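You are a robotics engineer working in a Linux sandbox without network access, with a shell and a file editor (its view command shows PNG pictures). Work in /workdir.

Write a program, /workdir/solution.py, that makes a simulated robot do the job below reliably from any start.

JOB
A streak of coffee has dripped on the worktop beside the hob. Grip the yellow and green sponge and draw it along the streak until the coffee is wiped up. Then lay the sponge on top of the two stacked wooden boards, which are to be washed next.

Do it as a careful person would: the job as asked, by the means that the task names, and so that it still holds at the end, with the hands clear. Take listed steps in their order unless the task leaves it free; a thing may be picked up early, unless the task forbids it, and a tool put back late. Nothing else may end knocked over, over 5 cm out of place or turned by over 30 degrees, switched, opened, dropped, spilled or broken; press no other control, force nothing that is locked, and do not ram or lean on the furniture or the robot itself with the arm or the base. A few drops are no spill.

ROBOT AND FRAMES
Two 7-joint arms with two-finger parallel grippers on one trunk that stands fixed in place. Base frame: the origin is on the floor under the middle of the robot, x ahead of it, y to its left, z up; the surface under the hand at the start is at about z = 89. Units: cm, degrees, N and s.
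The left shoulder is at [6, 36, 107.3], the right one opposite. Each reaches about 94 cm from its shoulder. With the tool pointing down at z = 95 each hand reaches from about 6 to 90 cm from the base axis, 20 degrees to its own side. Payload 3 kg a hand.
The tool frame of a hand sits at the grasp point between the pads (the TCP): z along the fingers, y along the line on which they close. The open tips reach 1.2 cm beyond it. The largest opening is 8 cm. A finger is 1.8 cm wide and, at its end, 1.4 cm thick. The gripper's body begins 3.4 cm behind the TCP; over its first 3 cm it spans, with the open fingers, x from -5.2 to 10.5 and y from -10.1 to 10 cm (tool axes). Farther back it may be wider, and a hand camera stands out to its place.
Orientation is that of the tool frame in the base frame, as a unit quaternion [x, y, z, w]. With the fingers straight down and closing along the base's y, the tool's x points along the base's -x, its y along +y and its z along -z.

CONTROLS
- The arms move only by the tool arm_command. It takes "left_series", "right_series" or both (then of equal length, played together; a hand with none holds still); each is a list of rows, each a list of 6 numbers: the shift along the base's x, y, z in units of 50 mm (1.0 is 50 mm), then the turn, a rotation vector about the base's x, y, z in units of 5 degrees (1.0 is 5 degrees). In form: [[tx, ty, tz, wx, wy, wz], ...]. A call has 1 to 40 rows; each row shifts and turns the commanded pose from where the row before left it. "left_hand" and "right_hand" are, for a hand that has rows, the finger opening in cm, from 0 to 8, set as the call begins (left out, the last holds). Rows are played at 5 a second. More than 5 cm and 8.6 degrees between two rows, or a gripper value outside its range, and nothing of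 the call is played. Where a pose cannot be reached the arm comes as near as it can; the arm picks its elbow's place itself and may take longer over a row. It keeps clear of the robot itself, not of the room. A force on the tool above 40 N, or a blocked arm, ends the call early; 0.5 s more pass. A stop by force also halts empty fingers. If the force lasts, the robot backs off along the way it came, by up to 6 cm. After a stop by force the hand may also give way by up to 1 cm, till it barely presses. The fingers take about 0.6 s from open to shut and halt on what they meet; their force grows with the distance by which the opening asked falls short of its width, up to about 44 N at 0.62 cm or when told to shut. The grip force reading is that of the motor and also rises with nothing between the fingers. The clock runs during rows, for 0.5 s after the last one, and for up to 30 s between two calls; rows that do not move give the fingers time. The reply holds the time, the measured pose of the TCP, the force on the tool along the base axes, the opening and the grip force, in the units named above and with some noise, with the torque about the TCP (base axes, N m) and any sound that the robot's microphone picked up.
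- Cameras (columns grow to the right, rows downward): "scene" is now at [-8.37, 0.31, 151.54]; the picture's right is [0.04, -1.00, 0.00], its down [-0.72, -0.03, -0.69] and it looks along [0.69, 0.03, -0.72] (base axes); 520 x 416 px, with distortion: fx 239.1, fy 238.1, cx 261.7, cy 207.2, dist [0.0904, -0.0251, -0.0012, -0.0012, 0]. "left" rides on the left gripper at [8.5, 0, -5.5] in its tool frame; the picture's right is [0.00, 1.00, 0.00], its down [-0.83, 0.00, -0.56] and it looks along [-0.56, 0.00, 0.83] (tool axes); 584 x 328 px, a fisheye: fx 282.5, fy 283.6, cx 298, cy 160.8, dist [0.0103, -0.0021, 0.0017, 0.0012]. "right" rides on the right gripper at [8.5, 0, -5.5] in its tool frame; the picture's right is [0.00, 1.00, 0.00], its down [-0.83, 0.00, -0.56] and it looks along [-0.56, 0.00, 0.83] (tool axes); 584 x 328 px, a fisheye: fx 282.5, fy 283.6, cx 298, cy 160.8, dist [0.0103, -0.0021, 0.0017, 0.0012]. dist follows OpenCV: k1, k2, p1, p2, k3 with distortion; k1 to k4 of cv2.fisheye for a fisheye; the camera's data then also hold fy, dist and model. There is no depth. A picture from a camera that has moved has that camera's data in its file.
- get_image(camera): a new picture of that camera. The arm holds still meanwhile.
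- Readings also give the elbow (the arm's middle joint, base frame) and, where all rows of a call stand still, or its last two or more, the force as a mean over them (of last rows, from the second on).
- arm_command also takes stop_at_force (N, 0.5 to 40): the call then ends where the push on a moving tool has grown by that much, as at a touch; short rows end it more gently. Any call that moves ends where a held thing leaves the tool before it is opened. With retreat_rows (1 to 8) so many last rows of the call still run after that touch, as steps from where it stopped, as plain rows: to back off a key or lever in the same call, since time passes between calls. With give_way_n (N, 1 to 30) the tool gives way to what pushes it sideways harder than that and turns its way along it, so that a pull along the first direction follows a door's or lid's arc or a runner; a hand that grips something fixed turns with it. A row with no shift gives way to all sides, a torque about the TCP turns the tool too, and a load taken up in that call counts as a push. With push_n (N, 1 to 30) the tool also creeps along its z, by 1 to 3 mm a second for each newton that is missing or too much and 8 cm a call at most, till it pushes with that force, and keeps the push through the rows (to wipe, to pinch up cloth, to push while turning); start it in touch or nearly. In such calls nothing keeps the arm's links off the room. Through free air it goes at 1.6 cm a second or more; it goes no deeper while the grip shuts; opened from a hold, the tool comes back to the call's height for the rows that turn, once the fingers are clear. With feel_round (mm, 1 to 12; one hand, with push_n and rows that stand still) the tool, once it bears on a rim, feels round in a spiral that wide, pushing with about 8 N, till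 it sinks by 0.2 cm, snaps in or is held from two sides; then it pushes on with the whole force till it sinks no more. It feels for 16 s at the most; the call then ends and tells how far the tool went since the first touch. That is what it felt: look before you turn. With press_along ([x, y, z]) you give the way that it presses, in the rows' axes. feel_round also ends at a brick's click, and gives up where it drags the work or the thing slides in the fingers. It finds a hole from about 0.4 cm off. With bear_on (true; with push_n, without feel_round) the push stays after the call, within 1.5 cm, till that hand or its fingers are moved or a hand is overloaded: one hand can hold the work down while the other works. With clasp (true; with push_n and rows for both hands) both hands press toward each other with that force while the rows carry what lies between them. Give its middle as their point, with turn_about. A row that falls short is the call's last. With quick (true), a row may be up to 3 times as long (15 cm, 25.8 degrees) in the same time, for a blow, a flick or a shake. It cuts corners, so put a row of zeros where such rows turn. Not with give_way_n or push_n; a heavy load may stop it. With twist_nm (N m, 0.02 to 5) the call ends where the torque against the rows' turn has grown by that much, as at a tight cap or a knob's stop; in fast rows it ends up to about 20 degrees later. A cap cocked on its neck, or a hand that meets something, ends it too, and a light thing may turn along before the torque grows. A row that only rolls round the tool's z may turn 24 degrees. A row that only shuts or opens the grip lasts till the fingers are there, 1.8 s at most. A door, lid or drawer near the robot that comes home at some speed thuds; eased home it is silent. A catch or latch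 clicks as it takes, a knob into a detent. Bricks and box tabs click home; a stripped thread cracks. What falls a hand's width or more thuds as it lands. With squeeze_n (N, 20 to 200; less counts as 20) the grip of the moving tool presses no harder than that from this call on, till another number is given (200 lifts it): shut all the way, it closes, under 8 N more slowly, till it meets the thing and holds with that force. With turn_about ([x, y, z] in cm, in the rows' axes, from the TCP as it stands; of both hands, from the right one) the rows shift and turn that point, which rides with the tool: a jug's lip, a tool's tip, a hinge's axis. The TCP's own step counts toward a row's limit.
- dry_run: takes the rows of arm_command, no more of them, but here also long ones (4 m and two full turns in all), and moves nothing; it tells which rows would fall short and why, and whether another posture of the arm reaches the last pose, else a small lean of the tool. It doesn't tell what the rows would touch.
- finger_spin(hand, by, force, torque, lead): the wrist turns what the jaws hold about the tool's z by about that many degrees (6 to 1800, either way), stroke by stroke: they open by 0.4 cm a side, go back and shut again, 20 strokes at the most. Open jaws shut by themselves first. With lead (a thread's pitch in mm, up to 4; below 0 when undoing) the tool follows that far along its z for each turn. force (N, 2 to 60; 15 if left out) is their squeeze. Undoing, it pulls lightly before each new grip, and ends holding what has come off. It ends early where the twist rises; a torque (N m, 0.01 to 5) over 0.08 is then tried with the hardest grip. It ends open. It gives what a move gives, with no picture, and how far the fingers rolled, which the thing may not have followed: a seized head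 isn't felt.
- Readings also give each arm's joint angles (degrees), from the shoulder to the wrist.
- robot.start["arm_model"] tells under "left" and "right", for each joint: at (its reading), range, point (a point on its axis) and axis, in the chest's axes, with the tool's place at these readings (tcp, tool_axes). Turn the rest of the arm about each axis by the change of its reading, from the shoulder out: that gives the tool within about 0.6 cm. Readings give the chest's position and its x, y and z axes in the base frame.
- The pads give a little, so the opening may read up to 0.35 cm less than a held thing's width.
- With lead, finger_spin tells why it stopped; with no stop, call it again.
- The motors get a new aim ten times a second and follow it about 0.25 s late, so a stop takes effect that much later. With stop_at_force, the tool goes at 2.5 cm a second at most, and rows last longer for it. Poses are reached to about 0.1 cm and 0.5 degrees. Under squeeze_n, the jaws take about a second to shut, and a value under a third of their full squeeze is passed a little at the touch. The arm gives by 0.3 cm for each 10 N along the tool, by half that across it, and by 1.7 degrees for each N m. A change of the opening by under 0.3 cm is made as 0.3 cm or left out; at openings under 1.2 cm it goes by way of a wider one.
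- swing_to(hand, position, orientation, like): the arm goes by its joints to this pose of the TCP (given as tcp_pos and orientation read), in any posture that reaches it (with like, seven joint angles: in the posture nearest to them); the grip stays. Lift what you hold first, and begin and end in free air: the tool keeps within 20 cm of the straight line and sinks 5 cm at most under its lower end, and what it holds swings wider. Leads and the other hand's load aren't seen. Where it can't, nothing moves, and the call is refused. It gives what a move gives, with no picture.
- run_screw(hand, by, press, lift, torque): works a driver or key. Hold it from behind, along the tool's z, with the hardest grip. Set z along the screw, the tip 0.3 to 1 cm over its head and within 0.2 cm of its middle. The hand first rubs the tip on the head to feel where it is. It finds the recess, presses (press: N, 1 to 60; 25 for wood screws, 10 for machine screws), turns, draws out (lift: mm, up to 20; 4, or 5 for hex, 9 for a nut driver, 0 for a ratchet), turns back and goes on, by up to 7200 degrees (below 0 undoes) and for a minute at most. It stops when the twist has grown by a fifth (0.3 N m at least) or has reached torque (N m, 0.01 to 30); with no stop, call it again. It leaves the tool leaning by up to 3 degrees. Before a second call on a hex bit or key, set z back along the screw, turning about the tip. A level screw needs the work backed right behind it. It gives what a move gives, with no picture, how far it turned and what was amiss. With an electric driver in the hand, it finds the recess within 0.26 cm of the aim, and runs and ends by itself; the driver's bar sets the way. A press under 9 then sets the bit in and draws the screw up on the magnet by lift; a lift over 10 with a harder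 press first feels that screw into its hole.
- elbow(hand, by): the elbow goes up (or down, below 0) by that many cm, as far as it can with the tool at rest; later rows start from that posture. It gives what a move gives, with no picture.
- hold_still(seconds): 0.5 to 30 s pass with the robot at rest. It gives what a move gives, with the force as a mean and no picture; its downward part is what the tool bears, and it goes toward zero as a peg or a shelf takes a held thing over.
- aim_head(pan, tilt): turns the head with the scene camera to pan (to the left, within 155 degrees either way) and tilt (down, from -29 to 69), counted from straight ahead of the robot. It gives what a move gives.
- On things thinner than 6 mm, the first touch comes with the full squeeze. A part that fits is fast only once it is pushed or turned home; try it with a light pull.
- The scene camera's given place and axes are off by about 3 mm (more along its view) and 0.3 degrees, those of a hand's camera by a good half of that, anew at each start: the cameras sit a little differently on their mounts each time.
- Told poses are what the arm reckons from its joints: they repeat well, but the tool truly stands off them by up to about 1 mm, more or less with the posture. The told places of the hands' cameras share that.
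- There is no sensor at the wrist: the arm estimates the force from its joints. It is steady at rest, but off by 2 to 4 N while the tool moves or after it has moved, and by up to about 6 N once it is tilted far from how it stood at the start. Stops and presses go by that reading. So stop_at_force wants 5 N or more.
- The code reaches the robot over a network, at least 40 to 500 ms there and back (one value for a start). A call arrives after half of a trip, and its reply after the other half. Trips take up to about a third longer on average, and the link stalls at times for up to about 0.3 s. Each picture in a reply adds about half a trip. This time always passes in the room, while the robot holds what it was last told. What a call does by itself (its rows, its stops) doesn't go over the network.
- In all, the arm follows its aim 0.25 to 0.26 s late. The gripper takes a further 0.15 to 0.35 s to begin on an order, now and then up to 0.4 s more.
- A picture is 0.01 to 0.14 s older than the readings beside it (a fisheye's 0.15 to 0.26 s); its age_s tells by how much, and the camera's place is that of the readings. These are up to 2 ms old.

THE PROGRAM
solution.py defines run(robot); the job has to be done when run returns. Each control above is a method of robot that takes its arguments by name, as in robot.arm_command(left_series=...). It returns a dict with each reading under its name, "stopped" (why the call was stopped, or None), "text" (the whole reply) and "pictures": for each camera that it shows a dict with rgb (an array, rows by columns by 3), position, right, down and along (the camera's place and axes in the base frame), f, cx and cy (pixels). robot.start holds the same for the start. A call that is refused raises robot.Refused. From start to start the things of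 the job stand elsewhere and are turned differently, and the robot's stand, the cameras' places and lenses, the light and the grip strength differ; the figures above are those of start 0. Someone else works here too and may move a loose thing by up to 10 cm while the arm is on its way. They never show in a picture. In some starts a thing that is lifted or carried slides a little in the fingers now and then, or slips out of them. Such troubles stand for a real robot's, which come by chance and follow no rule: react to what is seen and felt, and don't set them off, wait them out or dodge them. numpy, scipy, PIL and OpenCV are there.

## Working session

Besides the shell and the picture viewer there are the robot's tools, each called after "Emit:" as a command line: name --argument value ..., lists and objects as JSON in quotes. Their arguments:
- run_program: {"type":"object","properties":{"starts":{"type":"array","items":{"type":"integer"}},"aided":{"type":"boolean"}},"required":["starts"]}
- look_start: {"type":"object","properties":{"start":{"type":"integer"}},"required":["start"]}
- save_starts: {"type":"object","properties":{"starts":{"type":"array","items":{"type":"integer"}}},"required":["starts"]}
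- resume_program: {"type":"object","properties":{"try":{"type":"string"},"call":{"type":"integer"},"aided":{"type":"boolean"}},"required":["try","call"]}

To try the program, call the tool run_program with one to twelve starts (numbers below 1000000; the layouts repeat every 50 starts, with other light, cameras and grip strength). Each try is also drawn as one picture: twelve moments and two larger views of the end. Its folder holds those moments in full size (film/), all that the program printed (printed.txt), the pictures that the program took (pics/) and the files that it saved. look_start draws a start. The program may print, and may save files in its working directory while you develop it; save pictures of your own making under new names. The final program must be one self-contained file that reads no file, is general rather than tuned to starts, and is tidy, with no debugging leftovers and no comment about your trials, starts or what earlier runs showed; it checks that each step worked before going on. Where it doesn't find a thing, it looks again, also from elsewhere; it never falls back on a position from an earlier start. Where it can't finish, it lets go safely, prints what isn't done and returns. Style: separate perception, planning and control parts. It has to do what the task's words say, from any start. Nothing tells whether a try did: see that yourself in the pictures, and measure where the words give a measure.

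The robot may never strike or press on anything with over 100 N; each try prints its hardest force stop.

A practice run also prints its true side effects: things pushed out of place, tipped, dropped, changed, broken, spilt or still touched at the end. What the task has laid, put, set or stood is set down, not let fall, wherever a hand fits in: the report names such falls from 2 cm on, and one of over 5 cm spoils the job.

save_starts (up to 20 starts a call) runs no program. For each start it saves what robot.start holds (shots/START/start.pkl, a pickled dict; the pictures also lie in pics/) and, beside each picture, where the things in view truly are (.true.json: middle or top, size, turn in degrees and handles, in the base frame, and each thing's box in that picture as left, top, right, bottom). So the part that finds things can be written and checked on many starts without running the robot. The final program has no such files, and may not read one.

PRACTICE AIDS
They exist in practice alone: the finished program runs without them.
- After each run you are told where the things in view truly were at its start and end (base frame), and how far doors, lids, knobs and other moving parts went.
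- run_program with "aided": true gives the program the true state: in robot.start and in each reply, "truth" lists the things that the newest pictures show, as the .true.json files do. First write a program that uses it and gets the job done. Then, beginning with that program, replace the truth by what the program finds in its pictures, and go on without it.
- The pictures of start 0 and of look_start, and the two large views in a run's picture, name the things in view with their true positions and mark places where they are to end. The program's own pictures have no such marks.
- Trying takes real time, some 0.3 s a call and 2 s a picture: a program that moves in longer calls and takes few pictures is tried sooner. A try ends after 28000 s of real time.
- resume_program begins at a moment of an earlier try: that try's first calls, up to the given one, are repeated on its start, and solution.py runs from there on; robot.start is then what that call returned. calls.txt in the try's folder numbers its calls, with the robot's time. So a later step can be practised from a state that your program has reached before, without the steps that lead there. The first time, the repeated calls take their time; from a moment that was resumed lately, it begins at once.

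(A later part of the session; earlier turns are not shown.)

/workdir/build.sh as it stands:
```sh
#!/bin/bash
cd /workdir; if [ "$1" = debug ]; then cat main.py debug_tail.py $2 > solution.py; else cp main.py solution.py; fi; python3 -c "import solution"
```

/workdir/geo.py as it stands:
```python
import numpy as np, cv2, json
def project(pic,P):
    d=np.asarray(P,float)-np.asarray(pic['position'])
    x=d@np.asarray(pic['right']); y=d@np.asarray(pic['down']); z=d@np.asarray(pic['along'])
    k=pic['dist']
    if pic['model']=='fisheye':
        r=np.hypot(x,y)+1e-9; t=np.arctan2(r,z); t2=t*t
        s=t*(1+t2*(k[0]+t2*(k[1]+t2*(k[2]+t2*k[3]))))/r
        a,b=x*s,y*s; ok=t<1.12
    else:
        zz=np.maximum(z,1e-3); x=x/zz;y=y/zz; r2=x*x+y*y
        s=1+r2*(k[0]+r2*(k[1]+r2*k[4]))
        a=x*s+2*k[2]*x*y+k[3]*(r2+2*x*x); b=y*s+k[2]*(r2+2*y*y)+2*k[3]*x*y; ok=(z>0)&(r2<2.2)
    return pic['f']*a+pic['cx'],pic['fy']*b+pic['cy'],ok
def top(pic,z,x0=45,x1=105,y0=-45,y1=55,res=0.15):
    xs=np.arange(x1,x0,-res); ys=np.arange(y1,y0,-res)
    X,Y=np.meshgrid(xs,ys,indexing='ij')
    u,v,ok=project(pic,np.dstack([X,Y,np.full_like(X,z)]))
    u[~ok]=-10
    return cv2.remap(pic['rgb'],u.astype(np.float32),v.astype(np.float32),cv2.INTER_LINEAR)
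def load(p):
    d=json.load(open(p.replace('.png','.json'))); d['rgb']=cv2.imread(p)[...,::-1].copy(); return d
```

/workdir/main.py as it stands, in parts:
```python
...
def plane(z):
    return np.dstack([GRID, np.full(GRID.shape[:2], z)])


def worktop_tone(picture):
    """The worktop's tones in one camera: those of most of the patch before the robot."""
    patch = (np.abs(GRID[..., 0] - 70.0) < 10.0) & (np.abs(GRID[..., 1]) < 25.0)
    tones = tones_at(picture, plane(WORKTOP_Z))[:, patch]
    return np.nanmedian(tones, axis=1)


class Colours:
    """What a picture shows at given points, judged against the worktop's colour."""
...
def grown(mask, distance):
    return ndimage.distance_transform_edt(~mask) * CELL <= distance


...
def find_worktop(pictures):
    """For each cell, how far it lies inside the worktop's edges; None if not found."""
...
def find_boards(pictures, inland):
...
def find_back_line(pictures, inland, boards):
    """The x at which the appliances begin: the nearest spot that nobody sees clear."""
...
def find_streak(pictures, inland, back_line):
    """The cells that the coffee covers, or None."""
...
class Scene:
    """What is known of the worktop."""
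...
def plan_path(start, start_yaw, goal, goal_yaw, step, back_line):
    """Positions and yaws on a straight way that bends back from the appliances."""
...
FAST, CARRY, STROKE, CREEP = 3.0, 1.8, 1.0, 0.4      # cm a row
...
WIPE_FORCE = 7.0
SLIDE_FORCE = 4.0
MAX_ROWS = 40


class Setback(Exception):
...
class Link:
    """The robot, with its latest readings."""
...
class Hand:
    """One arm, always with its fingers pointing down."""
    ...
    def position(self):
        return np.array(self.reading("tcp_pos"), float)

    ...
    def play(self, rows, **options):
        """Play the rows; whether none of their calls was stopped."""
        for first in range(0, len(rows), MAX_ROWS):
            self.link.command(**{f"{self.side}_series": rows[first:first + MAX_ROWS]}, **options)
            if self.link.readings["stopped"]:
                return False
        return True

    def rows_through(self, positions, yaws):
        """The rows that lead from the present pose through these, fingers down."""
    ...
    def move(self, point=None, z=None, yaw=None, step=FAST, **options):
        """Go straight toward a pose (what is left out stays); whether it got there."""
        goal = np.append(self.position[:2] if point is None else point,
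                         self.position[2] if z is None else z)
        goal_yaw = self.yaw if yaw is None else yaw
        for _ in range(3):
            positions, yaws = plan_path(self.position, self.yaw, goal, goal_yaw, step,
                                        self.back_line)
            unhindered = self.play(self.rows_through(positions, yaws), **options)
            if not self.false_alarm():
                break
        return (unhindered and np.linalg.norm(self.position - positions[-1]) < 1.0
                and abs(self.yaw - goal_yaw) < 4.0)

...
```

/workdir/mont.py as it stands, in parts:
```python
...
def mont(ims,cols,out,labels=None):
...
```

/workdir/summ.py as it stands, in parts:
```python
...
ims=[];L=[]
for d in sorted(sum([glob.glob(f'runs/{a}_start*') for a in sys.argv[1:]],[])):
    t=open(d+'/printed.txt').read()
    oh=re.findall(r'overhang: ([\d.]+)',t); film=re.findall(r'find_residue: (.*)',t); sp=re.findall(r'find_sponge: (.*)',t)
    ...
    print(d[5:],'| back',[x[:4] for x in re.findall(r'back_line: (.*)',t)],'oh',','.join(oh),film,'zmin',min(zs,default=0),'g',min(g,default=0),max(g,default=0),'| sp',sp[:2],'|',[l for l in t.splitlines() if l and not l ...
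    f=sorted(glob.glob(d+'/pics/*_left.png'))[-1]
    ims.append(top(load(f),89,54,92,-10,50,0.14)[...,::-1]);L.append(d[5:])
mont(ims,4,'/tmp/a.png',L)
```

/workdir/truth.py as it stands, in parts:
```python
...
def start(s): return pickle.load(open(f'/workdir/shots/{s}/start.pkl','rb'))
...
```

View /workdir/runs/011_start23/film.png

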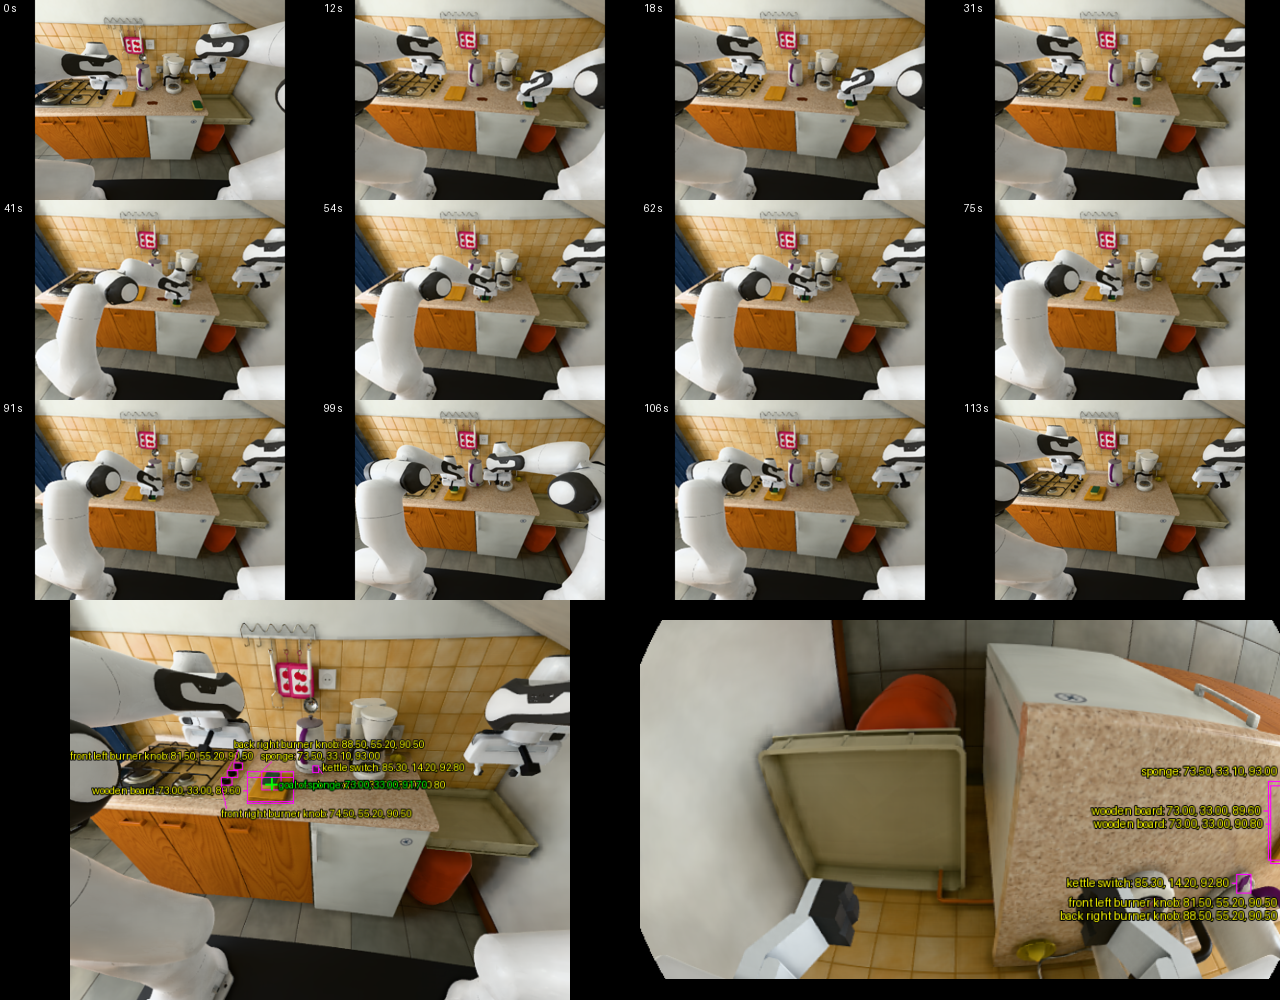

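```bash
cd /workdir && cp solution.py final_v3.py && cat main.py debug_tail.py > solution.py && cat >> solution.py <<'EOF'

def run(robot):
    link = Link(robot)
    hand = Hand(link, "left")
    print(robot.start["text"][:900])
    goal = np.array([68.2, 16.2])
    for i in range(8):
        positions, yaws = plan_path(hand.position, hand.yaw, np.append(goal, hand.position[2]), 0.0, STROKE, np.inf)
        hand.play(hand.rows_through(positions, yaws), push_n=WIPE_FORCE)
        if not link.readings["stopped"]:
            break
        robot.get_image(camera="left")
    robot.get_image(camera="left")
EOF
python3 -c "import solution"
```

```text
(no output)
```

Emit:
resume_program --try "011_start23" --call 35

```text
start 23: the program ran to its end; ended at 56 s after 12 calls; force stops 0; side effects: sponge is still touched; picture: runs/012_start23/film.png
truly, at the start (base frame, cm): sponge middle [63.2, -30.2, 90.6]; wooden board middle [73.0, 33.0, 90.8], turned -180.0 degrees; wooden board middle [73.0, 33.0, 89.6], turned -180.0 degrees; coffee filter basket middle [89.6, -12.2, 113.2], turned to 0.0 degrees (shut 0.0, open 105.0); ignition button middle [68.2, 55.2, 89.7], slid to -0.0 (shut 0.0, open 0.2); coffee jug middle [89.0, -10.4, 99.8], turned 106.0 degrees; front right burner knob middle [74.5, 55.2, 90.5], turned to 0.0 degrees (shut 0.0, open 170.0); kettle switch middle [85.3, 14.2, 92.8], turned to 0.0 degrees (shut 0.0, open 14.0); front left burner knob middle [81.5, 55.2, 90.5], turned to 0.0 degrees (shut 0.0, open 170.0)
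truly, at the end (base frame, cm): sponge middle [68.0, 15.9, 90.6]; wooden board middle [73.0, 33.0, 90.8], turned -180.0 degrees; kettle switch middle [85.3, 14.2, 92.8], turned to 0.0 degrees (shut 0.0, open 14.0); wooden board middle [73.0, 33.0, 89.6], turned -180.0 degrees; kettle middle [92.4, 18.2, 101.4], turned 168.0 degrees; kettle base middle [95.5, 17.5, 90.1], turned 168.0 degrees; kettle lid middle [95.2, 17.5, 112.2], turned to -0.0 degrees (shut 0.0, open 82.0); coffee jug middle [89.0, -10.4, 99.8], turned 106.0 degrees; coffee maker middle [94.8, -11.4, 104.5], turned -166.0 degrees; front left burner knob middle [81.5, 55.2, 90.5], turned to 0.0 degrees (shut 0.0, open 170.0); kettle base cord middle [108.2, 4.2, 90.9]; coffee filter basket middle [89.6, -12.2, 113.2], turned to 0.0 degrees (shut 0.0, open 105.0); back right burner knob middle [88.5, 55.2, 90.5], turned to 0.0 degrees (shut 0.0, open 170.0)
truly, parts that move: coffee filter basket turns from 0 (shut) to 105 (open) degrees: 0 at the start, 0 to 0 on the way, 0 at the end; ignition button slides from 0 (shut) to 2 (open) mm: -0 at the start, -0 to -0 on the way, -0 at the end; front right burner knob turns from 0 (shut) to 170 (open) degrees: 0 at the start, 0 to 0 on the way, 0 at the end; kettle switch turns from 0 (shut) to 14 (open) degrees: 0 at the start, 0 to 0 on the way, 0 at the end; front left burner knob turns from 0 (shut) to 170 (open) degrees: 0 at the start, 0 to 0 on the way, 0 at the end; kettle lid turns from 0 (shut) to 82 (open) degrees: -0 at the start, -0 to -0 on the way, -0 at the end; back right burner knob turns from 0 (shut) to 170 (open) degrees: 0 at the start, 0 to 0 on the way, 0 at the end; coffee maker tank lid turns from 0 (shut) to 100 (open) degrees: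 -0 at the start, -0 to -0 on the way, -0 at the end
time_s: 47.4
left_tcp_pos: [68.47, -0.44, 90.96]
left_orientation: [-0.004, 1.0, 0.0, 0.002]
left_ft_force: [-1.7, 0.3, 6.3]
left_mean force: [-1.35, 0.28, 4.86]
left_moment: [0.08, -0.12, -0.09]
left_opening: 3.74
left_grasp_force: 8.6
left_joint angles: [20.8, 41.4, 12.4, 82.5, -9.8, 57.0, 35.8]
left_elbow: [30.59, 24.81, 125.72]
right_tcp_pos: [54.06, -43.99, 114.94]
right_orientation: [0.0, 1.0, 0.001, 0.002]
right_ft_force: [1.0, -1.1, 1.2]
right_mean force: [0.94, -1.2, 1.38]
right_moment: [0.16, 0.12, -0.05]
right_opening: 7.94
right_grasp_force: 0.0
right_joint angles: [0.2, -13.3, -8.9, 121.6, -2.0, 71.5, -7.8]
right_elbow: [6.71, -37.3, 139.91]
left joints allow a turn about the tool's z of: [260.0, -90.0]
chest position: [-0.01, 0.01, 107.31]
chest axes: [[1.0, 0.0, 0.0002], [0.0, 1.0, 0.0], [-0.0002, 0.0, 1.0]]
head pan, tilt: [6.2, 39.8]
    48.8 left  n=17 {'push_n': 7.0} p=[68.35, 2.31, 91.05] yaw=0 F=[0.5, -0.4, 2.6] op=3.76 g=8.0 stopped in row 5 (left hand): the held thing left the tool; the commanded pose is now the measured one 
    50.1 left  n=14 {'push_n': 7.0} p=[68.38, 3.9, 91.05] yaw=0 F=[-0.8, -0.5, 3.5] op=3.76 g=7.8 stopped in row 4 (left hand): the held thing left the tool; the commanded pose is now the measured one 
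    51.6 left  n=13 {'push_n': 7.0} p=[68.4, 6.41, 91.04] yaw=-0 F=[-0.9, -0.7, 3.1] op=3.76 g=8.2 stopped in row 5 (left hand): the held thing left the tool; the commanded pose is now the measured one 
    52.9 left  n=10 {'push_n': 7.0} p=[68.33, 8.26, 91.0] yaw=-0 F=[-1.5, -0.7, 2.2] op=3.76 g=8.1 stopped in row 4 (left hand): the held thing left the tool; the commanded pose is now the measured one 
    54.1 left  n=8 {'push_n': 7.0} p=[68.32, 9.3, 91.01] yaw=-0 F=[-0.6, 0.5, 2.6] op=3.74 g=8.2 stopped in row 3 (left hand): the held thing left the tool; the commanded pose is now the measured one 
    56.1 left  n=7 {'push_n': 7.0} p=[68.21, 15.98, 90.89] yaw=-0 F=[-0.1, -2.8, 6.1] op=3.67 g=8.4
```

```bash
cd /workdir && python3 - <<'EOF'
s=open('main.py').read()
s=s.replace('''        for _ in range(3):
            positions, yaws = plan_path(''','''        for _ in range(RESUMPTIONS):
            positions, yaws = plan_path(''')
s=s.replace('''MAX_ROWS = 40
''','''MAX_ROWS = 40
RESUMPTIONS = 12                 # of one move, after stops that prove to be false alarms
''')
open('main.py','w').write(s)
EOF
./build.sh; diff final_v3.py solution.py; md5sum solution.py
cat > verify.py <<'EOF'
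"""Before/after views of the streak's place and a measure of the tint left there."""
import sys,glob,cv2,numpy as np
from geo import *; from mont import mont
import main as m
def pic(f):
    p=dict(load(f)); return p
ims=[];L=[]
for d in sorted(sum([glob.glob(f'runs/{a}_start*') for a in sys.argv[1:]],[])):
    lefts=sorted(glob.glob(d+'/pics/*_left.png')); rights=sorted(glob.glob(d+'/pics/*_right.png'))
    a,b,z=pic(lefts[1]),pic(rights[1]),pic(lefts[-1])
    for p in (a,b): p['worktop_tone']=m.worktop_tone(p)
    z['worktop_tone']=a['worktop_tone']
    inl=m.find_worktop([a,b]); bo=m.find_boards([a,b],inl); bl=m.find_back_line([a,b],inl,bo); st=m.find_streak([a,b],inl,bl)
    bare=m.Scene(inl,bl,bo,st).bare(); out=[]
    for p in (a,z):
        c=m.Colours(p,m.plane(89.)); ring=bare&~m.grown(st,1.)&m.grown(st,4.5)&c.worktop
        B=np.dstack([m.GRID,np.ones(st.shape)]); sh=B@np.linalg.lstsq(B[ring],c.tint[ring],rcond=None)[0]
        out.append(np.nanmean((c.tint-sh)[st]))
    print(d[5:],'streak %.1f cm2, tint before %.3f after %.3f'%(st.sum()*.04,*out),open(d+'/printed.txt').read().strip().replace('\n',' | '))
    ims.append(np.vstack([top(p,89,56,90,-12,50,0.2)[...,::-1] for p in (a,z)]));L.append(d[5:])
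mont(ims,6,'/tmp/a.png',L)
EOF
python3 verify.py 011
```

```text
394a395
> RESUMPTIONS = 12                 # of one move, after stops that prove to be false alarms
484c485
<         for _ in range(3):
---
>         for _ in range(RESUMPTIONS):
45de292cf3f3577ec83b1563019d6ecd  solution.py
011_start20 streak 36.9 cm2, tint before 1.441 after -0.000 Done: the coffee is wiped up and the sponge lies on the boards.
011_start21 streak 36.8 cm2, tint before 1.438 after 0.000 Done: the coffee is wiped up and the sponge lies on the boards.
011_start22 streak 36.1 cm2, tint before 1.383 after 0.002 Done: the coffee is wiped up and the sponge lies on the boards.
011_start23 streak 37.2 cm2, tint before 1.306 after 0.002 Setback: a stroke was cut short. | Done: the coffee is wiped up and the sponge lies on the boards.
011_start24 streak 36.3 cm2, tint before 1.385 after 0.003 Done: the coffee is wiped up and the sponge lies on the boards.
011_start25 streak 29.0 cm2, tint before 1.669 after 0.002 Done: the coffee is wiped up and the sponge lies on the boards.
```

Emit:
run_program --starts '[26,27,28,29,30,31,32,33,34,35,36,37]'

```text
start 26: the program ran to its end; ended at 136 s after 65 calls; force stops 0; side effects: none; picture: runs/013_start26/film.png
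truly, at the start (base frame, cm): sponge middle [72.7, -21.3, 90.6]; wooden board middle [73.0, 33.0, 90.8], turned 180.0 degrees; coffee filter basket middle [89.6, -12.2, 113.2], turned to 0.0 degrees (shut 0.0, open 105.0); coffee jug middle [89.0, -10.4, 99.8], turned 106.0 degrees; wooden board middle [73.0, 33.0, 89.6], turned 180.0 degrees; coffee maker tank lid middle [102.5, -9.4, 119.5], turned to -0.0 degrees (shut 0.0, open 100.0); ignition button middle [68.2, 55.2, 89.7], slid to -0.0 (shut 0.0, open 0.2); coffee maker middle [94.8, -11.4, 104.5], turned -166.0 degrees; kettle switch middle [85.3, 14.2, 92.8], turned to 0.0 degrees (shut 0.0, open 14.0); front right burner knob middle [74.5, 55.2, 90.5], turned to 0.0 degrees (shut 0.0, open 170.0)
truly, at the end (base frame, cm): sponge middle [73.4, 32.7, 93.0]; wooden board middle [73.0, 33.0, 90.8], turned 180.0 degrees; wooden board middle [73.0, 33.0, 89.6], turned 180.0 degrees; ignition button middle [68.2, 55.2, 89.7], slid to -0.0 (shut 0.0, open 0.2); front right burner knob middle [74.5, 55.2, 90.5], turned to 0.0 degrees (shut 0.0, open 170.0); front left burner knob middle [81.5, 55.2, 90.5], turned to 0.0 degrees (shut 0.0, open 170.0); back right burner knob middle [88.5, 55.2, 90.5], turned to 0.0 degrees (shut 0.0, open 170.0); kettle switch middle [85.3, 14.2, 92.8], turned to 0.0 degrees (shut 0.0, open 14.0)
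truly, parts that move: coffee filter basket turns from 0 (shut) to 105 (open) degrees: 0 at the start, 0 to 0 on the way, 0 at the end; coffee maker tank lid turns from 0 (shut) to 100 (open) degrees: -0 at the start, -0 to -0 on the way, -0 at the end; ignition button slides from 0 (shut) to 2 (open) mm: -0 at the start, -0 to -0 on the way, -0 at the end; kettle switch turns from 0 (shut) to 14 (open) degrees: 0 at the start, 0 to 0 on the way, 0 at the end; front right burner knob turns from 0 (shut) to 170 (open) degrees: 0 at the start, 0 to 0 on the way, 0 at the end; front left burner knob turns from 0 (shut) to 170 (open) degrees: 0 at the start, 0 to 0 on the way, 0 at the end; kettle lid turns from 0 (shut) to 82 (open) degrees: -0 at the start, -0 to -0 on the way, -0 at the end; back right burner knob turns from 0 (shut) to 170 (open) degrees: 0 at the start, 0 to 0 on the way, 0 at the end
Done: the coffee is wiped up and the sponge lies on the boards.

start 27: the program ran to its end; ended at 85 s after 54 calls; force stops 0; side effects: none; picture: runs/013_start27/film.png
truly, at the start (base frame, cm): sponge middle [62.9, -20.7, 90.6]; wooden board middle [73.0, 28.0, 90.8], turned 180.0 degrees; wooden board middle [73.0, 28.0, 89.6], turned 180.0 degrees; coffee filter basket middle [89.6, -17.2, 113.2], turned to 0.0 degrees (shut 0.0, open 105.0); coffee jug middle [89.0, -15.4, 99.8], turned 106.0 degrees; kettle switch middle [85.3, 9.2, 92.8], turned to 0.0 degrees (shut 0.0, open 14.0); ignition button middle [68.2, 50.2, 89.7], slid to -0.0 (shut 0.0, open 0.2); kettle lid middle [95.2, 12.5, 112.2], turned to -0.0 degrees (shut 0.0, open 82.0)
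truly, at the end (base frame, cm): sponge middle [73.1, 28.1, 93.0]; wooden board middle [73.0, 28.0, 90.8], turned 180.0 degrees; ignition button middle [68.2, 50.2, 89.7], slid to -0.0 (shut 0.0, open 0.2); front right burner knob middle [74.5, 50.2, 90.5], turned to 0.0 degrees (shut 0.0, open 170.0); wooden board middle [73.0, 28.0, 89.6], turned 180.0 degrees; front left burner knob middle [81.5, 50.2, 90.5], turned to 0.0 degrees (shut 0.0, open 170.0); back right burner knob middle [88.5, 50.2, 90.5], turned to 0.0 degrees (shut 0.0, open 170.0); coffee filter basket middle [89.6, -17.2, 113.2], turned to 0.0 degrees (shut 0.0, open 105.0)
truly, parts that move: coffee filter basket turns from 0 (shut) to 105 (open) degrees: 0 at the start, 0 to 0 on the way, 0 at the end; kettle switch turns from 0 (shut) to 14 (open) degrees: 0 at the start, 0 to 0 on the way, 0 at the end; ignition button slides from 0 (shut) to 2 (open) mm: -0 at the start, -0 to -0 on the way, -0 at the end; kettle lid turns from 0 (shut) to 82 (open) degrees: -0 at the start, -0 to -0 on the way, -0 at the end; front right burner knob turns from 0 (shut) to 170 (open) degrees: 0 at the start, 0 to 0 on the way, 0 at the end; front left burner knob turns from 0 (shut) to 170 (open) degrees: 0 at the start, 0 to 0 on the way, 0 at the end; back right burner knob turns from 0 (shut) to 170 (open) degrees: 0 at the start, 0 to 0 on the way, 0 at the end; coffee maker tank lid turns from 0 (shut) to 100 (open) degrees: -0 at the start, -0 to -0 on the way, -0 at the end
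Done: the coffee is wiped up and the sponge lies on the boards.

start 28: the program ran to its end; ended at 93 s after 55 calls; force stops 0; side effects: none; picture: runs/013_start28/film.png
truly, at the start (base frame, cm): sponge middle [64.1, -19.3, 90.6]; wooden board middle [73.0, 33.0, 90.8], turned 180.0 degrees; coffee filter basket middle [89.6, -12.2, 113.2], turned to 0.0 degrees (shut 0.0, open 105.0); coffee jug middle [89.0, -10.4, 99.8], turned 106.0 degrees; wooden board middle [73.0, 33.0, 89.6], turned 180.0 degrees
truly, at the end (base frame, cm): sponge middle [73.0, 32.7, 93.0]; wooden board middle [73.0, 33.0, 90.8], turned 180.0 degrees; wooden board middle [73.0, 33.0, 89.6], turned 180.0 degrees; ignition button middle [68.2, 55.2, 89.7], slid to -0.0 (shut 0.0, open 0.2); front right burner knob middle [74.5, 55.2, 90.5], turned to 0.0 degrees (shut 0.0, open 170.0); front left burner knob middle [81.5, 55.2, 90.5], turned to 0.0 degrees (shut 0.0, open 170.0); back right burner knob middle [88.5, 55.2, 90.5], turned to 0.0 degrees (shut 0.0, open 170.0); kettle switch middle [85.3, 14.2, 92.8], turned to 0.0 degrees (shut 0.0, open 14.0)
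truly, parts that move: coffee filter basket turns from 0 (shut) to 105 (open) degrees: 0 at the start, 0 to 0 on the way, 0 at the end; ignition button slides from 0 (shut) to 2 (open) mm: -0 at the start, -0 to -0 on the way, -0 at the end; front right burner knob turns from 0 (shut) to 170 (open) degrees: 0 at the start, 0 to 0 on the way, 0 at the end; front left burner knob turns from 0 (shut) to 170 (open) degrees: 0 at the start, 0 to 0 on the way, 0 at the end; kettle lid turns from 0 (shut) to 82 (open) degrees: -0 at the start, -0 to -0 on the way, -0 at the end; kettle switch turns from 0 (shut) to 14 (open) degrees: 0 at the start, 0 to 0 on the way, 0 at the end; back right burner knob turns from 0 (shut) to 170 (open) degrees: 0 at the start, 0 to 0 on the way, 0 at the end; coffee maker tank lid turns from 0 (shut) to 100 (open) degrees: -0 at the start, -0 to -0 on the way, -0 at the end
Done: the coffee is wiped up and the sponge lies on the boards.

start 29: the program ran to its end; ended at 109 s after 54 calls; force stops 0; side effects: none; picture: runs/013_start29/film.png
truly, at the start (base frame, cm): sponge middle [70.3, -11.3, 90.6]; wooden board middle [73.0, 33.0, 90.8], turned 180.0 degrees; coffee filter basket middle [89.6, -12.2, 113.2], turned to 0.0 degrees (shut 0.0, open 105.0); coffee jug middle [89.0, -10.4, 99.8], turned 106.0 degrees; wooden board middle [73.0, 33.0, 89.6], turned 180.0 degrees
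truly, at the end (base frame, cm): sponge middle [73.2, 33.0, 93.0]; wooden board middle [73.0, 33.0, 90.8], turned 180.0 degrees; wooden board middle [73.0, 33.0, 89.6], turned 180.0 degrees; ignition button middle [68.2, 55.2, 89.7], slid to -0.0 (shut 0.0, open 0.2); front right burner knob middle [74.5, 55.2, 90.5], turned to 0.0 degrees (shut 0.0, open 170.0); front left burner knob middle [81.5, 55.2, 90.5], turned to 0.0 degrees (shut 0.0, open 170.0); back right burner knob middle [88.5, 55.2, 90.5], turned to 0.0 degrees (shut 0.0, open 170.0); kettle switch middle [85.3, 14.2, 92.8], turned to 0.0 degrees (shut 0.0, open 14.0)
truly, parts that move: coffee filter basket turns from 0 (shut) to 105 (open) degrees: 0 at the start, 0 to 0 on the way, 0 at the end; ignition button slides from 0 (shut) to 2 (open) mm: -0 at the start, -0 to -0 on the way, -0 at the end; front right burner knob turns from 0 (shut) to 170 (open) degrees: 0 at the start, 0 to 0 on the way, 0 at the end; front left burner knob turns from 0 (shut) to 170 (open) degrees: 0 at the start, 0 to 0 on the way, 0 at the end; kettle lid turns from 0 (shut) to 82 (open) degrees: -0 at the start, -0 to -0 on the way, -0 at the end; kettle switch turns from 0 (shut) to 14 (open) degrees: 0 at the start, 0 to 0 on the way, 0 at the end; back right burner knob turns from 0 (shut) to 170 (open) degrees: 0 at the start, 0 to 0 on the way, 0 at the end; coffee maker tank lid turns from 0 (shut) to 100 (open) degrees: -0 at the start, -0 to -0 on the way, -0 at the end
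Done: the coffee is wiped up and the sponge lies on the boards.

start 30: the program ran to its end; ended at 93 s after 55 calls; force stops 0; side effects: none; picture: runs/013_start30/film.png
truly, at the start (base frame, cm): sponge middle [70.2, -10.0, 90.6]; wooden board middle [73.0, 38.0, 90.8], turned 180.0 degrees; coffee filter basket middle [89.6, -7.2, 113.2], turned to 0.0 degrees (shut 0.0, open 105.0); coffee jug middle [89.0, -5.4, 99.8], turned 106.0 degrees; wooden board middle [73.0, 38.0, 89.6], turned 180.0 degrees; coffee maker middle [94.8, -6.4, 104.5], turned -166.0 degrees; coffee maker tank lid middle [102.5, -4.4, 119.5], turned to -0.0 degrees (shut 0.0, open 100.0); ignition button middle [68.2, 60.2, 89.7], slid to -0.0 (shut 0.0, open 0.2); front right burner knob middle [74.5, 60.2, 90.5], turned to 0.0 degrees (shut 0.0, open 170.0); kettle switch middle [85.3, 19.2, 92.8], turned to 0.0 degrees (shut 0.0, open 14.0); coffee maker switch middle [101.0, 3.1, 96.0], turned to -7.0 degrees (shut -7.0, open 7.0); kettle lid middle [95.2, 22.5, 112.2], turned to -0.0 degrees (shut 0.0, open 82.0)
truly, at the end (base frame, cm): sponge middle [73.1, 37.9, 93.0]; wooden board middle [73.0, 38.0, 90.8], turned 180.0 degrees; wooden board middle [73.0, 38.0, 89.6], turned 180.0 degrees; ignition button middle [68.2, 60.2, 89.7], slid to -0.0 (shut 0.0, open 0.2); front right burner knob middle [74.5, 60.2, 90.5], turned to 0.0 degrees (shut 0.0, open 170.0); front left burner knob middle [81.5, 60.2, 90.5], turned to 0.0 degrees (shut 0.0, open 170.0); kettle switch middle [85.3, 19.2, 92.8], turned to 0.0 degrees (shut 0.0, open 14.0); kettle lid middle [95.2, 22.5, 112.2], turned to -0.0 degrees (shut 0.0, open 82.0); kettle middle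 [92.4, 23.1, 101.4], turned 168.0 degrees
truly, parts that move: coffee filter basket turns from 0 (shut) to 105 (open) degrees: 0 at the start, 0 to 0 on the way, 0 at the end; coffee maker tank lid turns from 0 (shut) to 100 (open) degrees: -0 at the start, -0 to -0 on the way, -0 at the end; ignition button slides from 0 (shut) to 2 (open) mm: -0 at the start, -0 to -0 on the way, -0 at the end; front right burner knob turns from 0 (shut) to 170 (open) degrees: 0 at the start, 0 to 0 on the way, 0 at the end; kettle switch turns from 0 (shut) to 14 (open) degrees: 0 at the start, 0 to 0 on the way, 0 at the end; coffee maker switch turns from -7 (shut) to 7 (open) degrees: -7 at the start, -7 to -7 on the way, -7 at the end; kettle lid turns from 0 (shut) to 82 (open) degrees: -0 at the start, -0 to -0 on the way, -0 at the end; front left burner knob turns from 0 (shut) to 170 (open) degrees: 0 at the start, 0 to 0 on the way, 0 at the end
Done: the coffee is wiped up and the sponge lies on the boards.

start 31: the program ran to its end; ended at 139 s after 65 calls; force stops 0; side effects: none; picture: runs/013_start31/film.png
truly, at the start (base frame, cm): sponge middle [78.3, -5.5, 90.6]; wooden board middle [78.0, 33.0, 90.8], turned 180.0 degrees; coffee filter basket middle [94.6, -12.2, 113.2], turned to 0.0 degrees (shut 0.0, open 105.0); coffee jug middle [94.0, -10.4, 99.8], turned 106.0 degrees; wooden board middle [78.0, 33.0, 89.6], turned 180.0 degrees; kettle switch middle [90.3, 14.2, 92.8], turned to 0.0 degrees (shut 0.0, open 14.0)
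truly, at the end (base frame, cm): sponge middle [78.5, 32.7, 93.0]; wooden board middle [78.0, 33.0, 90.8], turned 180.0 degrees; ignition button middle [73.2, 55.2, 89.7], slid to -0.0 (shut 0.0, open 0.2); wooden board middle [78.0, 33.0, 89.6], turned 180.0 degrees; front right burner knob middle [79.5, 55.2, 90.5], turned to 0.0 degrees (shut 0.0, open 170.0); front left burner knob middle [86.5, 55.2, 90.5], turned to 0.0 degrees (shut 0.0, open 170.0)
truly, parts that move: coffee filter basket turns from 0 (shut) to 105 (open) degrees: 0 at the start, 0 to 0 on the way, 0 at the end; kettle switch turns from 0 (shut) to 14 (open) degrees: 0 at the start, 0 to 0 on the way, 0 at the end; ignition button slides from 0 (shut) to 2 (open) mm: -0 at the start, -0 to -0 on the way, -0 at the end; front right burner knob turns from 0 (shut) to 170 (open) degrees: 0 at the start, 0 to 0 on the way, 0 at the end; front left burner knob turns from 0 (shut) to 170 (open) degrees: 0 at the start, 0 to 0 on the way, 0 at the end; kettle lid turns from 0 (shut) to 82 (open) degrees: -0 at the start, -0 to -0 on the way, -0 at the end; coffee maker switch turns from -7 (shut) to 7 (open) degrees: -7 at the start, -7 to -7 on the way, -7 at the end; coffee maker tank lid turns from 0 (shut) to 100 (open) degrees: -0 at the start, -0 to -0 on the way, -0 at the end
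Done: the coffee is wiped up and the sponge lies on the boards.

start 32: the program ran to its end; ended at 131 s after 67 calls; force stops 0; side effects: none; picture: runs/013_start32/film.png
truly, at the start (base frame, cm): sponge middle [61.7, -20.9, 90.6]; wooden board middle [73.0, 33.0, 90.8], turned 180.0 degrees; wooden board middle [73.0, 33.0, 89.6], turned 180.0 degrees; coffee filter basket middle [89.6, -12.2, 113.2], turned to 0.0 degrees (shut 0.0, open 105.0); coffee jug middle [89.0, -10.4, 99.8], turned 106.0 degrees; kettle switch middle [85.3, 14.2, 92.8], turned to 0.0 degrees (shut 0.0, open 14.0); ignition button middle [68.2, 55.2, 89.7], slid to -0.0 (shut 0.0, open 0.2); front right burner knob middle [74.5, 55.2, 90.5], turned to 0.0 degrees (shut 0.0, open 170.0); kettle middle [92.4, 18.1, 101.4], turned 168.0 degrees; kettle lid middle [95.2, 17.5, 112.2], turned to -0.0 degrees (shut 0.0, open 82.0); coffee maker middle [94.8, -11.4, 104.5], turned -166.0 degrees
truly, at the end (base frame, cm): sponge middle [72.9, 32.9, 93.0]; wooden board middle [73.0, 33.0, 90.8], turned 180.0 degrees; wooden board middle [73.0, 33.0, 89.6], turned 180.0 degrees; ignition button middle [68.2, 55.2, 89.7], slid to -0.0 (shut 0.0, open 0.2); front right burner knob middle [74.5, 55.2, 90.5], turned to 0.0 degrees (shut 0.0, open 170.0); front left burner knob middle [81.5, 55.2, 90.5], turned to 0.0 degrees (shut 0.0, open 170.0); back right burner knob middle [88.5, 55.2, 90.5], turned to 0.0 degrees (shut 0.0, open 170.0); kettle switch middle [85.3, 14.2, 92.8], turned to 0.0 degrees (shut 0.0, open 14.0)
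truly, parts that move: coffee filter basket turns from 0 (shut) to 105 (open) degrees: 0 at the start, 0 to 0 on the way, 0 at the end; kettle switch turns from 0 (shut) to 14 (open) degrees: 0 at the start, 0 to 0 on the way, 0 at the end; ignition button slides from 0 (shut) to 2 (open) mm: -0 at the start, -0 to -0 on the way, -0 at the end; front right burner knob turns from 0 (shut) to 170 (open) degrees: 0 at the start, 0 to 0 on the way, 0 at the end; kettle lid turns from 0 (shut) to 82 (open) degrees: -0 at the start, -0 to -0 on the way, -0 at the end; front left burner knob turns from 0 (shut) to 170 (open) degrees: 0 at the start, 0 to 0 on the way, 0 at the end; back right burner knob turns from 0 (shut) to 170 (open) degrees: 0 at the start, 0 to 0 on the way, 0 at the end; coffee maker tank lid turns from 0 (shut) to 100 (open) degrees: -0 at the start, -0 to -0 on the way, -0 at the end
Setback: the sponge slipped out of the fingers.
Done: the coffee is wiped up and the sponge lies on the boards.

start 33: the program ran to its end; ended at 70 s after 41 calls; force stops 0; side effects: none; picture: runs/013_start33/film.png
truly, at the start (base frame, cm): sponge middle [62.3, -4.4, 90.6]; wooden board middle [73.0, 38.0, 90.8], turned 180.0 degrees; wooden board middle [73.0, 38.0, 89.6], turned 180.0 degrees; coffee filter basket middle [89.6, -7.2, 113.2], turned to 0.0 degrees (shut 0.0, open 105.0); coffee jug middle [89.0, -5.4, 99.8], turned 106.0 degrees; ignition button middle [68.2, 60.2, 89.7], slid to -0.0 (shut 0.0, open 0.2); front right burner knob middle [74.5, 60.2, 90.5], turned to 0.0 degrees (shut 0.0, open 170.0); kettle switch middle [85.3, 19.2, 92.8], turned to 0.0 degrees (shut 0.0, open 14.0); kettle lid middle [95.2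, 22.5, 112.2], turned to -0.0 degrees (shut 0.0, open 82.0); kettle middle [92.4, 23.1, 101.4], turned 168.0 degrees; front left burner knob middle [81.5, 60.2, 90.5], turned to 0.0 degrees (shut 0.0, open 170.0); coffee maker tank lid middle [102.5, -4.4, 119.5], turned to -0.0 degrees (shut 0.0, open 100.0); coffee maker middle [94.8, -6.4, 104.5], turned -166.0 degrees
truly, at the end (base frame, cm): sponge middle [73.0, 37.7, 93.0]; wooden board middle [73.0, 38.0, 90.8], turned 180.0 degrees; wooden board middle [73.0, 38.0, 89.6], turned 180.0 degrees; ignition button middle [68.2, 60.2, 89.7], slid to -0.0 (shut 0.0, open 0.2); front right burner knob middle [74.5, 60.2, 90.5], turned to 0.0 degrees (shut 0.0, open 170.0); front left burner knob middle [81.5, 60.2, 90.5], turned to 0.0 degrees (shut 0.0, open 170.0); kettle switch middle [85.3, 19.2, 92.8], turned to 0.0 degrees (shut 0.0, open 14.0); kettle lid middle [95.2, 22.5, 112.2], turned to -0.0 degrees (shut 0.0, open 82.0); kettle middle [92.4, 23.1, 101.4], turned 168.0 degrees
truly, parts that move: coffee filter basket turns from 0 (shut) to 105 (open) degrees: 0 at the start, 0 to 0 on the way, 0 at the end; ignition button slides from 0 (shut) to 2 (open) mm: -0 at the start, -0 to -0 on the way, -0 at the end; front right burner knob turns from 0 (shut) to 170 (open) degrees: 0 at the start, 0 to 0 on the way, 0 at the end; kettle switch turns from 0 (shut) to 14 (open) degrees: 0 at the start, 0 to 0 on the way, 0 at the end; kettle lid turns from 0 (shut) to 82 (open) degrees: -0 at the start, -0 to -0 on the way, -0 at the end; front left burner knob turns from 0 (shut) to 170 (open) degrees: 0 at the start, 0 to 0 on the way, 0 at the end; coffee maker tank lid turns from 0 (shut) to 100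 (open) degrees: -0 at the start, -0 to -0 on the way, -0 at the end; coffee maker switch turns from -7 (shut) to 7 (open) degrees: -7 at the start, -7 to -7 on the way, -7 at the end
Done: the coffee is wiped up and the sponge lies on the boards.

start 34: the program ran to its end; ended at 100 s after 55 calls; force stops 0; side effects: none; picture: runs/013_start34/film.png
truly, at the start (base frame, cm): sponge middle [71.7, -27.6, 90.6]; wooden board middle [78.0, 38.0, 90.8], turned 180.0 degrees; wooden board middle [78.0, 38.0, 89.6], turned 180.0 degrees; coffee filter basket middle [94.6, -7.2, 113.2], turned to 0.0 degrees (shut 0.0, open 105.0); ignition button middle [73.2, 60.2, 89.7], slid to -0.0 (shut 0.0, open 0.2)
truly, at the end (base frame, cm): sponge middle [78.6, 37.8, 93.0]; wooden board middle [78.0, 38.0, 90.8], turned 180.0 degrees; wooden board middle [78.0, 38.0, 89.6], turned 180.0 degrees; ignition button middle [73.2, 60.2, 89.7], slid to -0.0 (shut 0.0, open 0.2); front right burner knob middle [79.5, 60.2, 90.5], turned to 0.0 degrees (shut 0.0, open 170.0); front left burner knob middle [86.5, 60.2, 90.5], turned to 0.0 degrees (shut 0.0, open 170.0)
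truly, parts that move: coffee filter basket turns from 0 (shut) to 105 (open) degrees: 0 at the start, 0 to 0 on the way, 0 at the end; ignition button slides from 0 (shut) to 2 (open) mm: -0 at the start, -0 to -0 on the way, -0 at the end; kettle switch turns from 0 (shut) to 14 (open) degrees: 0 at the start, 0 to 0 on the way, 0 at the end; front right burner knob turns from 0 (shut) to 170 (open) degrees: 0 at the start, 0 to 0 on the way, 0 at the end; kettle lid turns from 0 (shut) to 82 (open) degrees: -0 at the start, -0 to -0 on the way, -0 at the end; front left burner knob turns from 0 (shut) to 170 (open) degrees: 0 at the start, 0 to 0 on the way, 0 at the end; coffee maker tank lid turns from 0 (shut) to 100 (open) degrees: -0 at the start, -0 to -0 on the way, -0 at the end; back right burner knob turns from 0 (shut) to 170 (open) degrees: 0 at the start, 0 to 0 on the way, 0 at the end
Done: the coffee is wiped up and the sponge lies on the boards.

start 35: the program ran to its end; ended at 103 s after 56 calls; force stops 0; side effects: none; picture: runs/013_start35/film.png
truly, at the start (base frame, cm): sponge middle [68.4, -27.0, 90.6]; wooden board middle [78.0, 28.0, 90.8], turned 180.0 degrees; coffee filter basket middle [94.6, -17.2, 113.2], turned to 0.0 degrees (shut 0.0, open 105.0); wooden board middle [78.0, 28.0, 89.6], turned 180.0 degrees; coffee jug middle [94.0, -15.4, 99.8], turned 106.0 degrees; ignition button middle [73.2, 50.2, 89.7], slid to -0.0 (shut 0.0, open 0.2); kettle switch middle [90.3, 9.2, 92.8], turned to 0.0 degrees (shut 0.0, open 14.0); kettle lid middle [100.2, 12.5, 112.2], turned to -0.0 degrees (shut 0.0, open 82.0); front right burner knob middle [79.5, 50.2, 90.5], turned to 0.0 degrees (shut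 0.0, open 170.0); coffee maker tank lid middle [107.5, -14.4, 119.5], turned to -0.0 degrees (shut 0.0, open 100.0); kettle middle [97.4, 13.1, 101.4], turned 168.0 degrees; coffee maker middle [99.8, -16.5, 104.5], turned -166.0 degrees
truly, at the end (base frame, cm): sponge middle [78.1, 27.7, 93.0]; wooden board middle [78.0, 28.0, 90.8], turned 180.0 degrees; ignition button middle [73.2, 50.2, 89.7], slid to -0.0 (shut 0.0, open 0.2); front right burner knob middle [79.5, 50.2, 90.5], turned to 0.0 degrees (shut 0.0, open 170.0); wooden board middle [78.0, 28.0, 89.6], turned 180.0 degrees; front left burner knob middle [86.5, 50.2, 90.5], turned to 0.0 degrees (shut 0.0, open 170.0)
truly, parts that move: coffee filter basket turns from 0 (shut) to 105 (open) degrees: 0 at the start, 0 to 0 on the way, 0 at the end; ignition button slides from 0 (shut) to 2 (open) mm: -0 at the start, -0 to -0 on the way, -0 at the end; kettle switch turns from 0 (shut) to 14 (open) degrees: 0 at the start, 0 to 0 on the way, 0 at the end; kettle lid turns from 0 (shut) to 82 (open) degrees: -0 at the start, -0 to -0 on the way, -0 at the end; front right burner knob turns from 0 (shut) to 170 (open) degrees: 0 at the start, 0 to 0 on the way, 0 at the end; coffee maker tank lid turns from 0 (shut) to 100 (open) degrees: -0 at the start, -0 to -0 on the way, -0 at the end; front left burner knob turns from 0 (shut) to 170 (open) degrees: 0 at the start, 0 to 0 on the way, 0 at the end; back right burner knob turns from 0 (shut) to 170 (open) degrees: 0 at the start, 0 to 0 on the way, 0 at the end
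Done: the coffee is wiped up and the sponge lies on the boards.

start 36: the program ran to its end; ended at 89 s after 50 calls; force stops 0; side effects: none; picture: runs/013_start36/film.png
truly, at the start (base frame, cm): sponge middle [64.8, -9.7, 90.6]; wooden board middle [73.0, 33.0, 90.8], turned 180.0 degrees; wooden board middle [73.0, 33.0, 89.6], turned 180.0 degrees; ignition button middle [68.2, 55.2, 89.7], slid to -0.0 (shut 0.0, open 0.2); front right burner knob middle [74.5, 55.2, 90.5], turned to 0.0 degrees (shut 0.0, open 170.0); coffee filter basket middle [89.6, -12.2, 113.2], turned to 0.0 degrees (shut 0.0, open 105.0); front left burner knob middle [81.5, 55.2, 90.5], turned to 0.0 degrees (shut 0.0, open 170.0); coffee jug middle [89.0, -10.4, 99.8], turned 106.0 degrees; kettle lid middle [95.2, 17.5, 112.2], turned to -0.0 degrees (shut 0.0, open 82.0); kettle switch middle [85.3, 14.2, 92.8], turned to 0.0 degrees (shut 0.0, open 14.0); kettle middle [92.4, 18.1, 101.4], turned 168.0 degrees; back right burner knob middle [88.5, 55.2, 90.5], turned to 0.0 degrees (shut 0.0, open 170.0)
truly, at the end (base frame, cm): sponge middle [72.9, 32.8, 93.0]; wooden board middle [73.0, 33.0, 90.8], turned 180.0 degrees; wooden board middle [73.0, 33.0, 89.6], turned 180.0 degrees; ignition button middle [68.2, 55.2, 89.7], slid to -0.0 (shut 0.0, open 0.2); front right burner knob middle [74.5, 55.2, 90.5], turned to 0.0 degrees (shut 0.0, open 170.0); front left burner knob middle [81.5, 55.2, 90.5], turned to 0.0 degrees (shut 0.0, open 170.0); back right burner knob middle [88.5, 55.2, 90.5], turned to 0.0 degrees (shut 0.0, open 170.0); kettle switch middle [85.3, 14.2, 92.8], turned to 0.0 degrees (shut 0.0, open 14.0)
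truly, parts that move: ignition button slides from 0 (shut) to 2 (open) mm: -0 at the start, -0 to -0 on the way, -0 at the end; front right burner knob turns from 0 (shut) to 170 (open) degrees: 0 at the start, 0 to 0 on the way, 0 at the end; coffee filter basket turns from 0 (shut) to 105 (open) degrees: 0 at the start, 0 to 0 on the way, 0 at the end; front left burner knob turns from 0 (shut) to 170 (open) degrees: 0 at the start, 0 to 0 on the way, 0 at the end; kettle lid turns from 0 (shut) to 82 (open) degrees: -0 at the start, -0 to -0 on the way, -0 at the end; kettle switch turns from 0 (shut) to 14 (open) degrees: 0 at the start, 0 to 0 on the way, 0 at the end; back right burner knob turns from 0 (shut) to 170 (open) degrees: 0 at the start, 0 to 0 on the way, 0 at the end; coffee maker tank lid turns from 0 (shut) to 100 (open) degrees: -0 at the start, -0 to -0 on the way, -0 at the end
Setback: the sponge slipped out of the fingers.
Done: the coffee is wiped up and the sponge lies on the boards.

start 37: the program ran to its end; ended at 95 s after 56 calls; force stops 0; side effects: none; picture: runs/013_start37/film.png
truly, at the start (base frame, cm): sponge middle [73.7, -8.1, 90.6]; wooden board middle [73.0, 33.0, 90.8], turned 180.0 degrees; wooden board middle [73.0, 33.0, 89.6], turned 180.0 degrees; ignition button middle [68.2, 55.2, 89.7], slid to -0.0 (shut 0.0, open 0.2); front right burner knob middle [74.5, 55.2, 90.5], turned to 0.0 degrees (shut 0.0, open 170.0); front left burner knob middle [81.5, 55.2, 90.5], turned to 0.0 degrees (shut 0.0, open 170.0); coffee filter basket middle [89.6, -12.2, 113.2], turned to 0.0 degrees (shut 0.0, open 105.0); kettle switch middle [85.3, 14.2, 92.8], turned to 0.0 degrees (shut 0.0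, open 14.0); coffee jug middle [89.0, -10.4, 99.8], turned 106.0 degrees; kettle lid middle [95.2, 17.5, 112.2], turned to -0.0 degrees (shut 0.0, open 82.0); kettle middle [92.4, 18.1, 101.4], turned 168.0 degrees; back right burner knob middle [88.5, 55.2, 90.5], turned to 0.0 degrees (shut 0.0, open 170.0)
truly, at the end (base frame, cm): sponge middle [72.6, 33.1, 93.0]; wooden board middle [73.0, 33.0, 90.8], turned 180.0 degrees; wooden board middle [73.0, 33.0, 89.6], turned 180.0 degrees; ignition button middle [68.2, 55.2, 89.7], slid to -0.0 (shut 0.0, open 0.2); front right burner knob middle [74.5, 55.2, 90.5], turned to 0.0 degrees (shut 0.0, open 170.0); front left burner knob middle [81.5, 55.2, 90.5], turned to 0.0 degrees (shut 0.0, open 170.0); back right burner knob middle [88.5, 55.2, 90.5], turned to 0.0 degrees (shut 0.0, open 170.0)
truly, parts that move: ignition button slides from 0 (shut) to 2 (open) mm: -0 at the start, -0 to -0 on the way, -0 at the end; front right burner knob turns from 0 (shut) to 170 (open) degrees: 0 at the start, 0 to 0 on the way, 0 at the end; front left burner knob turns from 0 (shut) to 170 (open) degrees: 0 at the start, 0 to 0 on the way, 0 at the end; coffee filter basket turns from 0 (shut) to 105 (open) degrees: 0 at the start, 0 to 0 on the way, 0 at the end; kettle switch turns from 0 (shut) to 14 (open) degrees: 0 at the start, 0 to 0 on the way, 0 at the end; kettle lid turns from 0 (shut) to 82 (open) degrees: -0 at the start, -0 to -0 on the way, -0 at the end; back right burner knob turns from 0 (shut) to 170 (open) degrees: 0 at the start, 0 to 0 on the way, 0 at the end; coffee maker tank lid turns from 0 (shut) to 100 (open) degrees: -0 at the start, -0 to -0 on the way, -0 at the end
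Done: the coffee is wiped up and the sponge lies on the boards.
```

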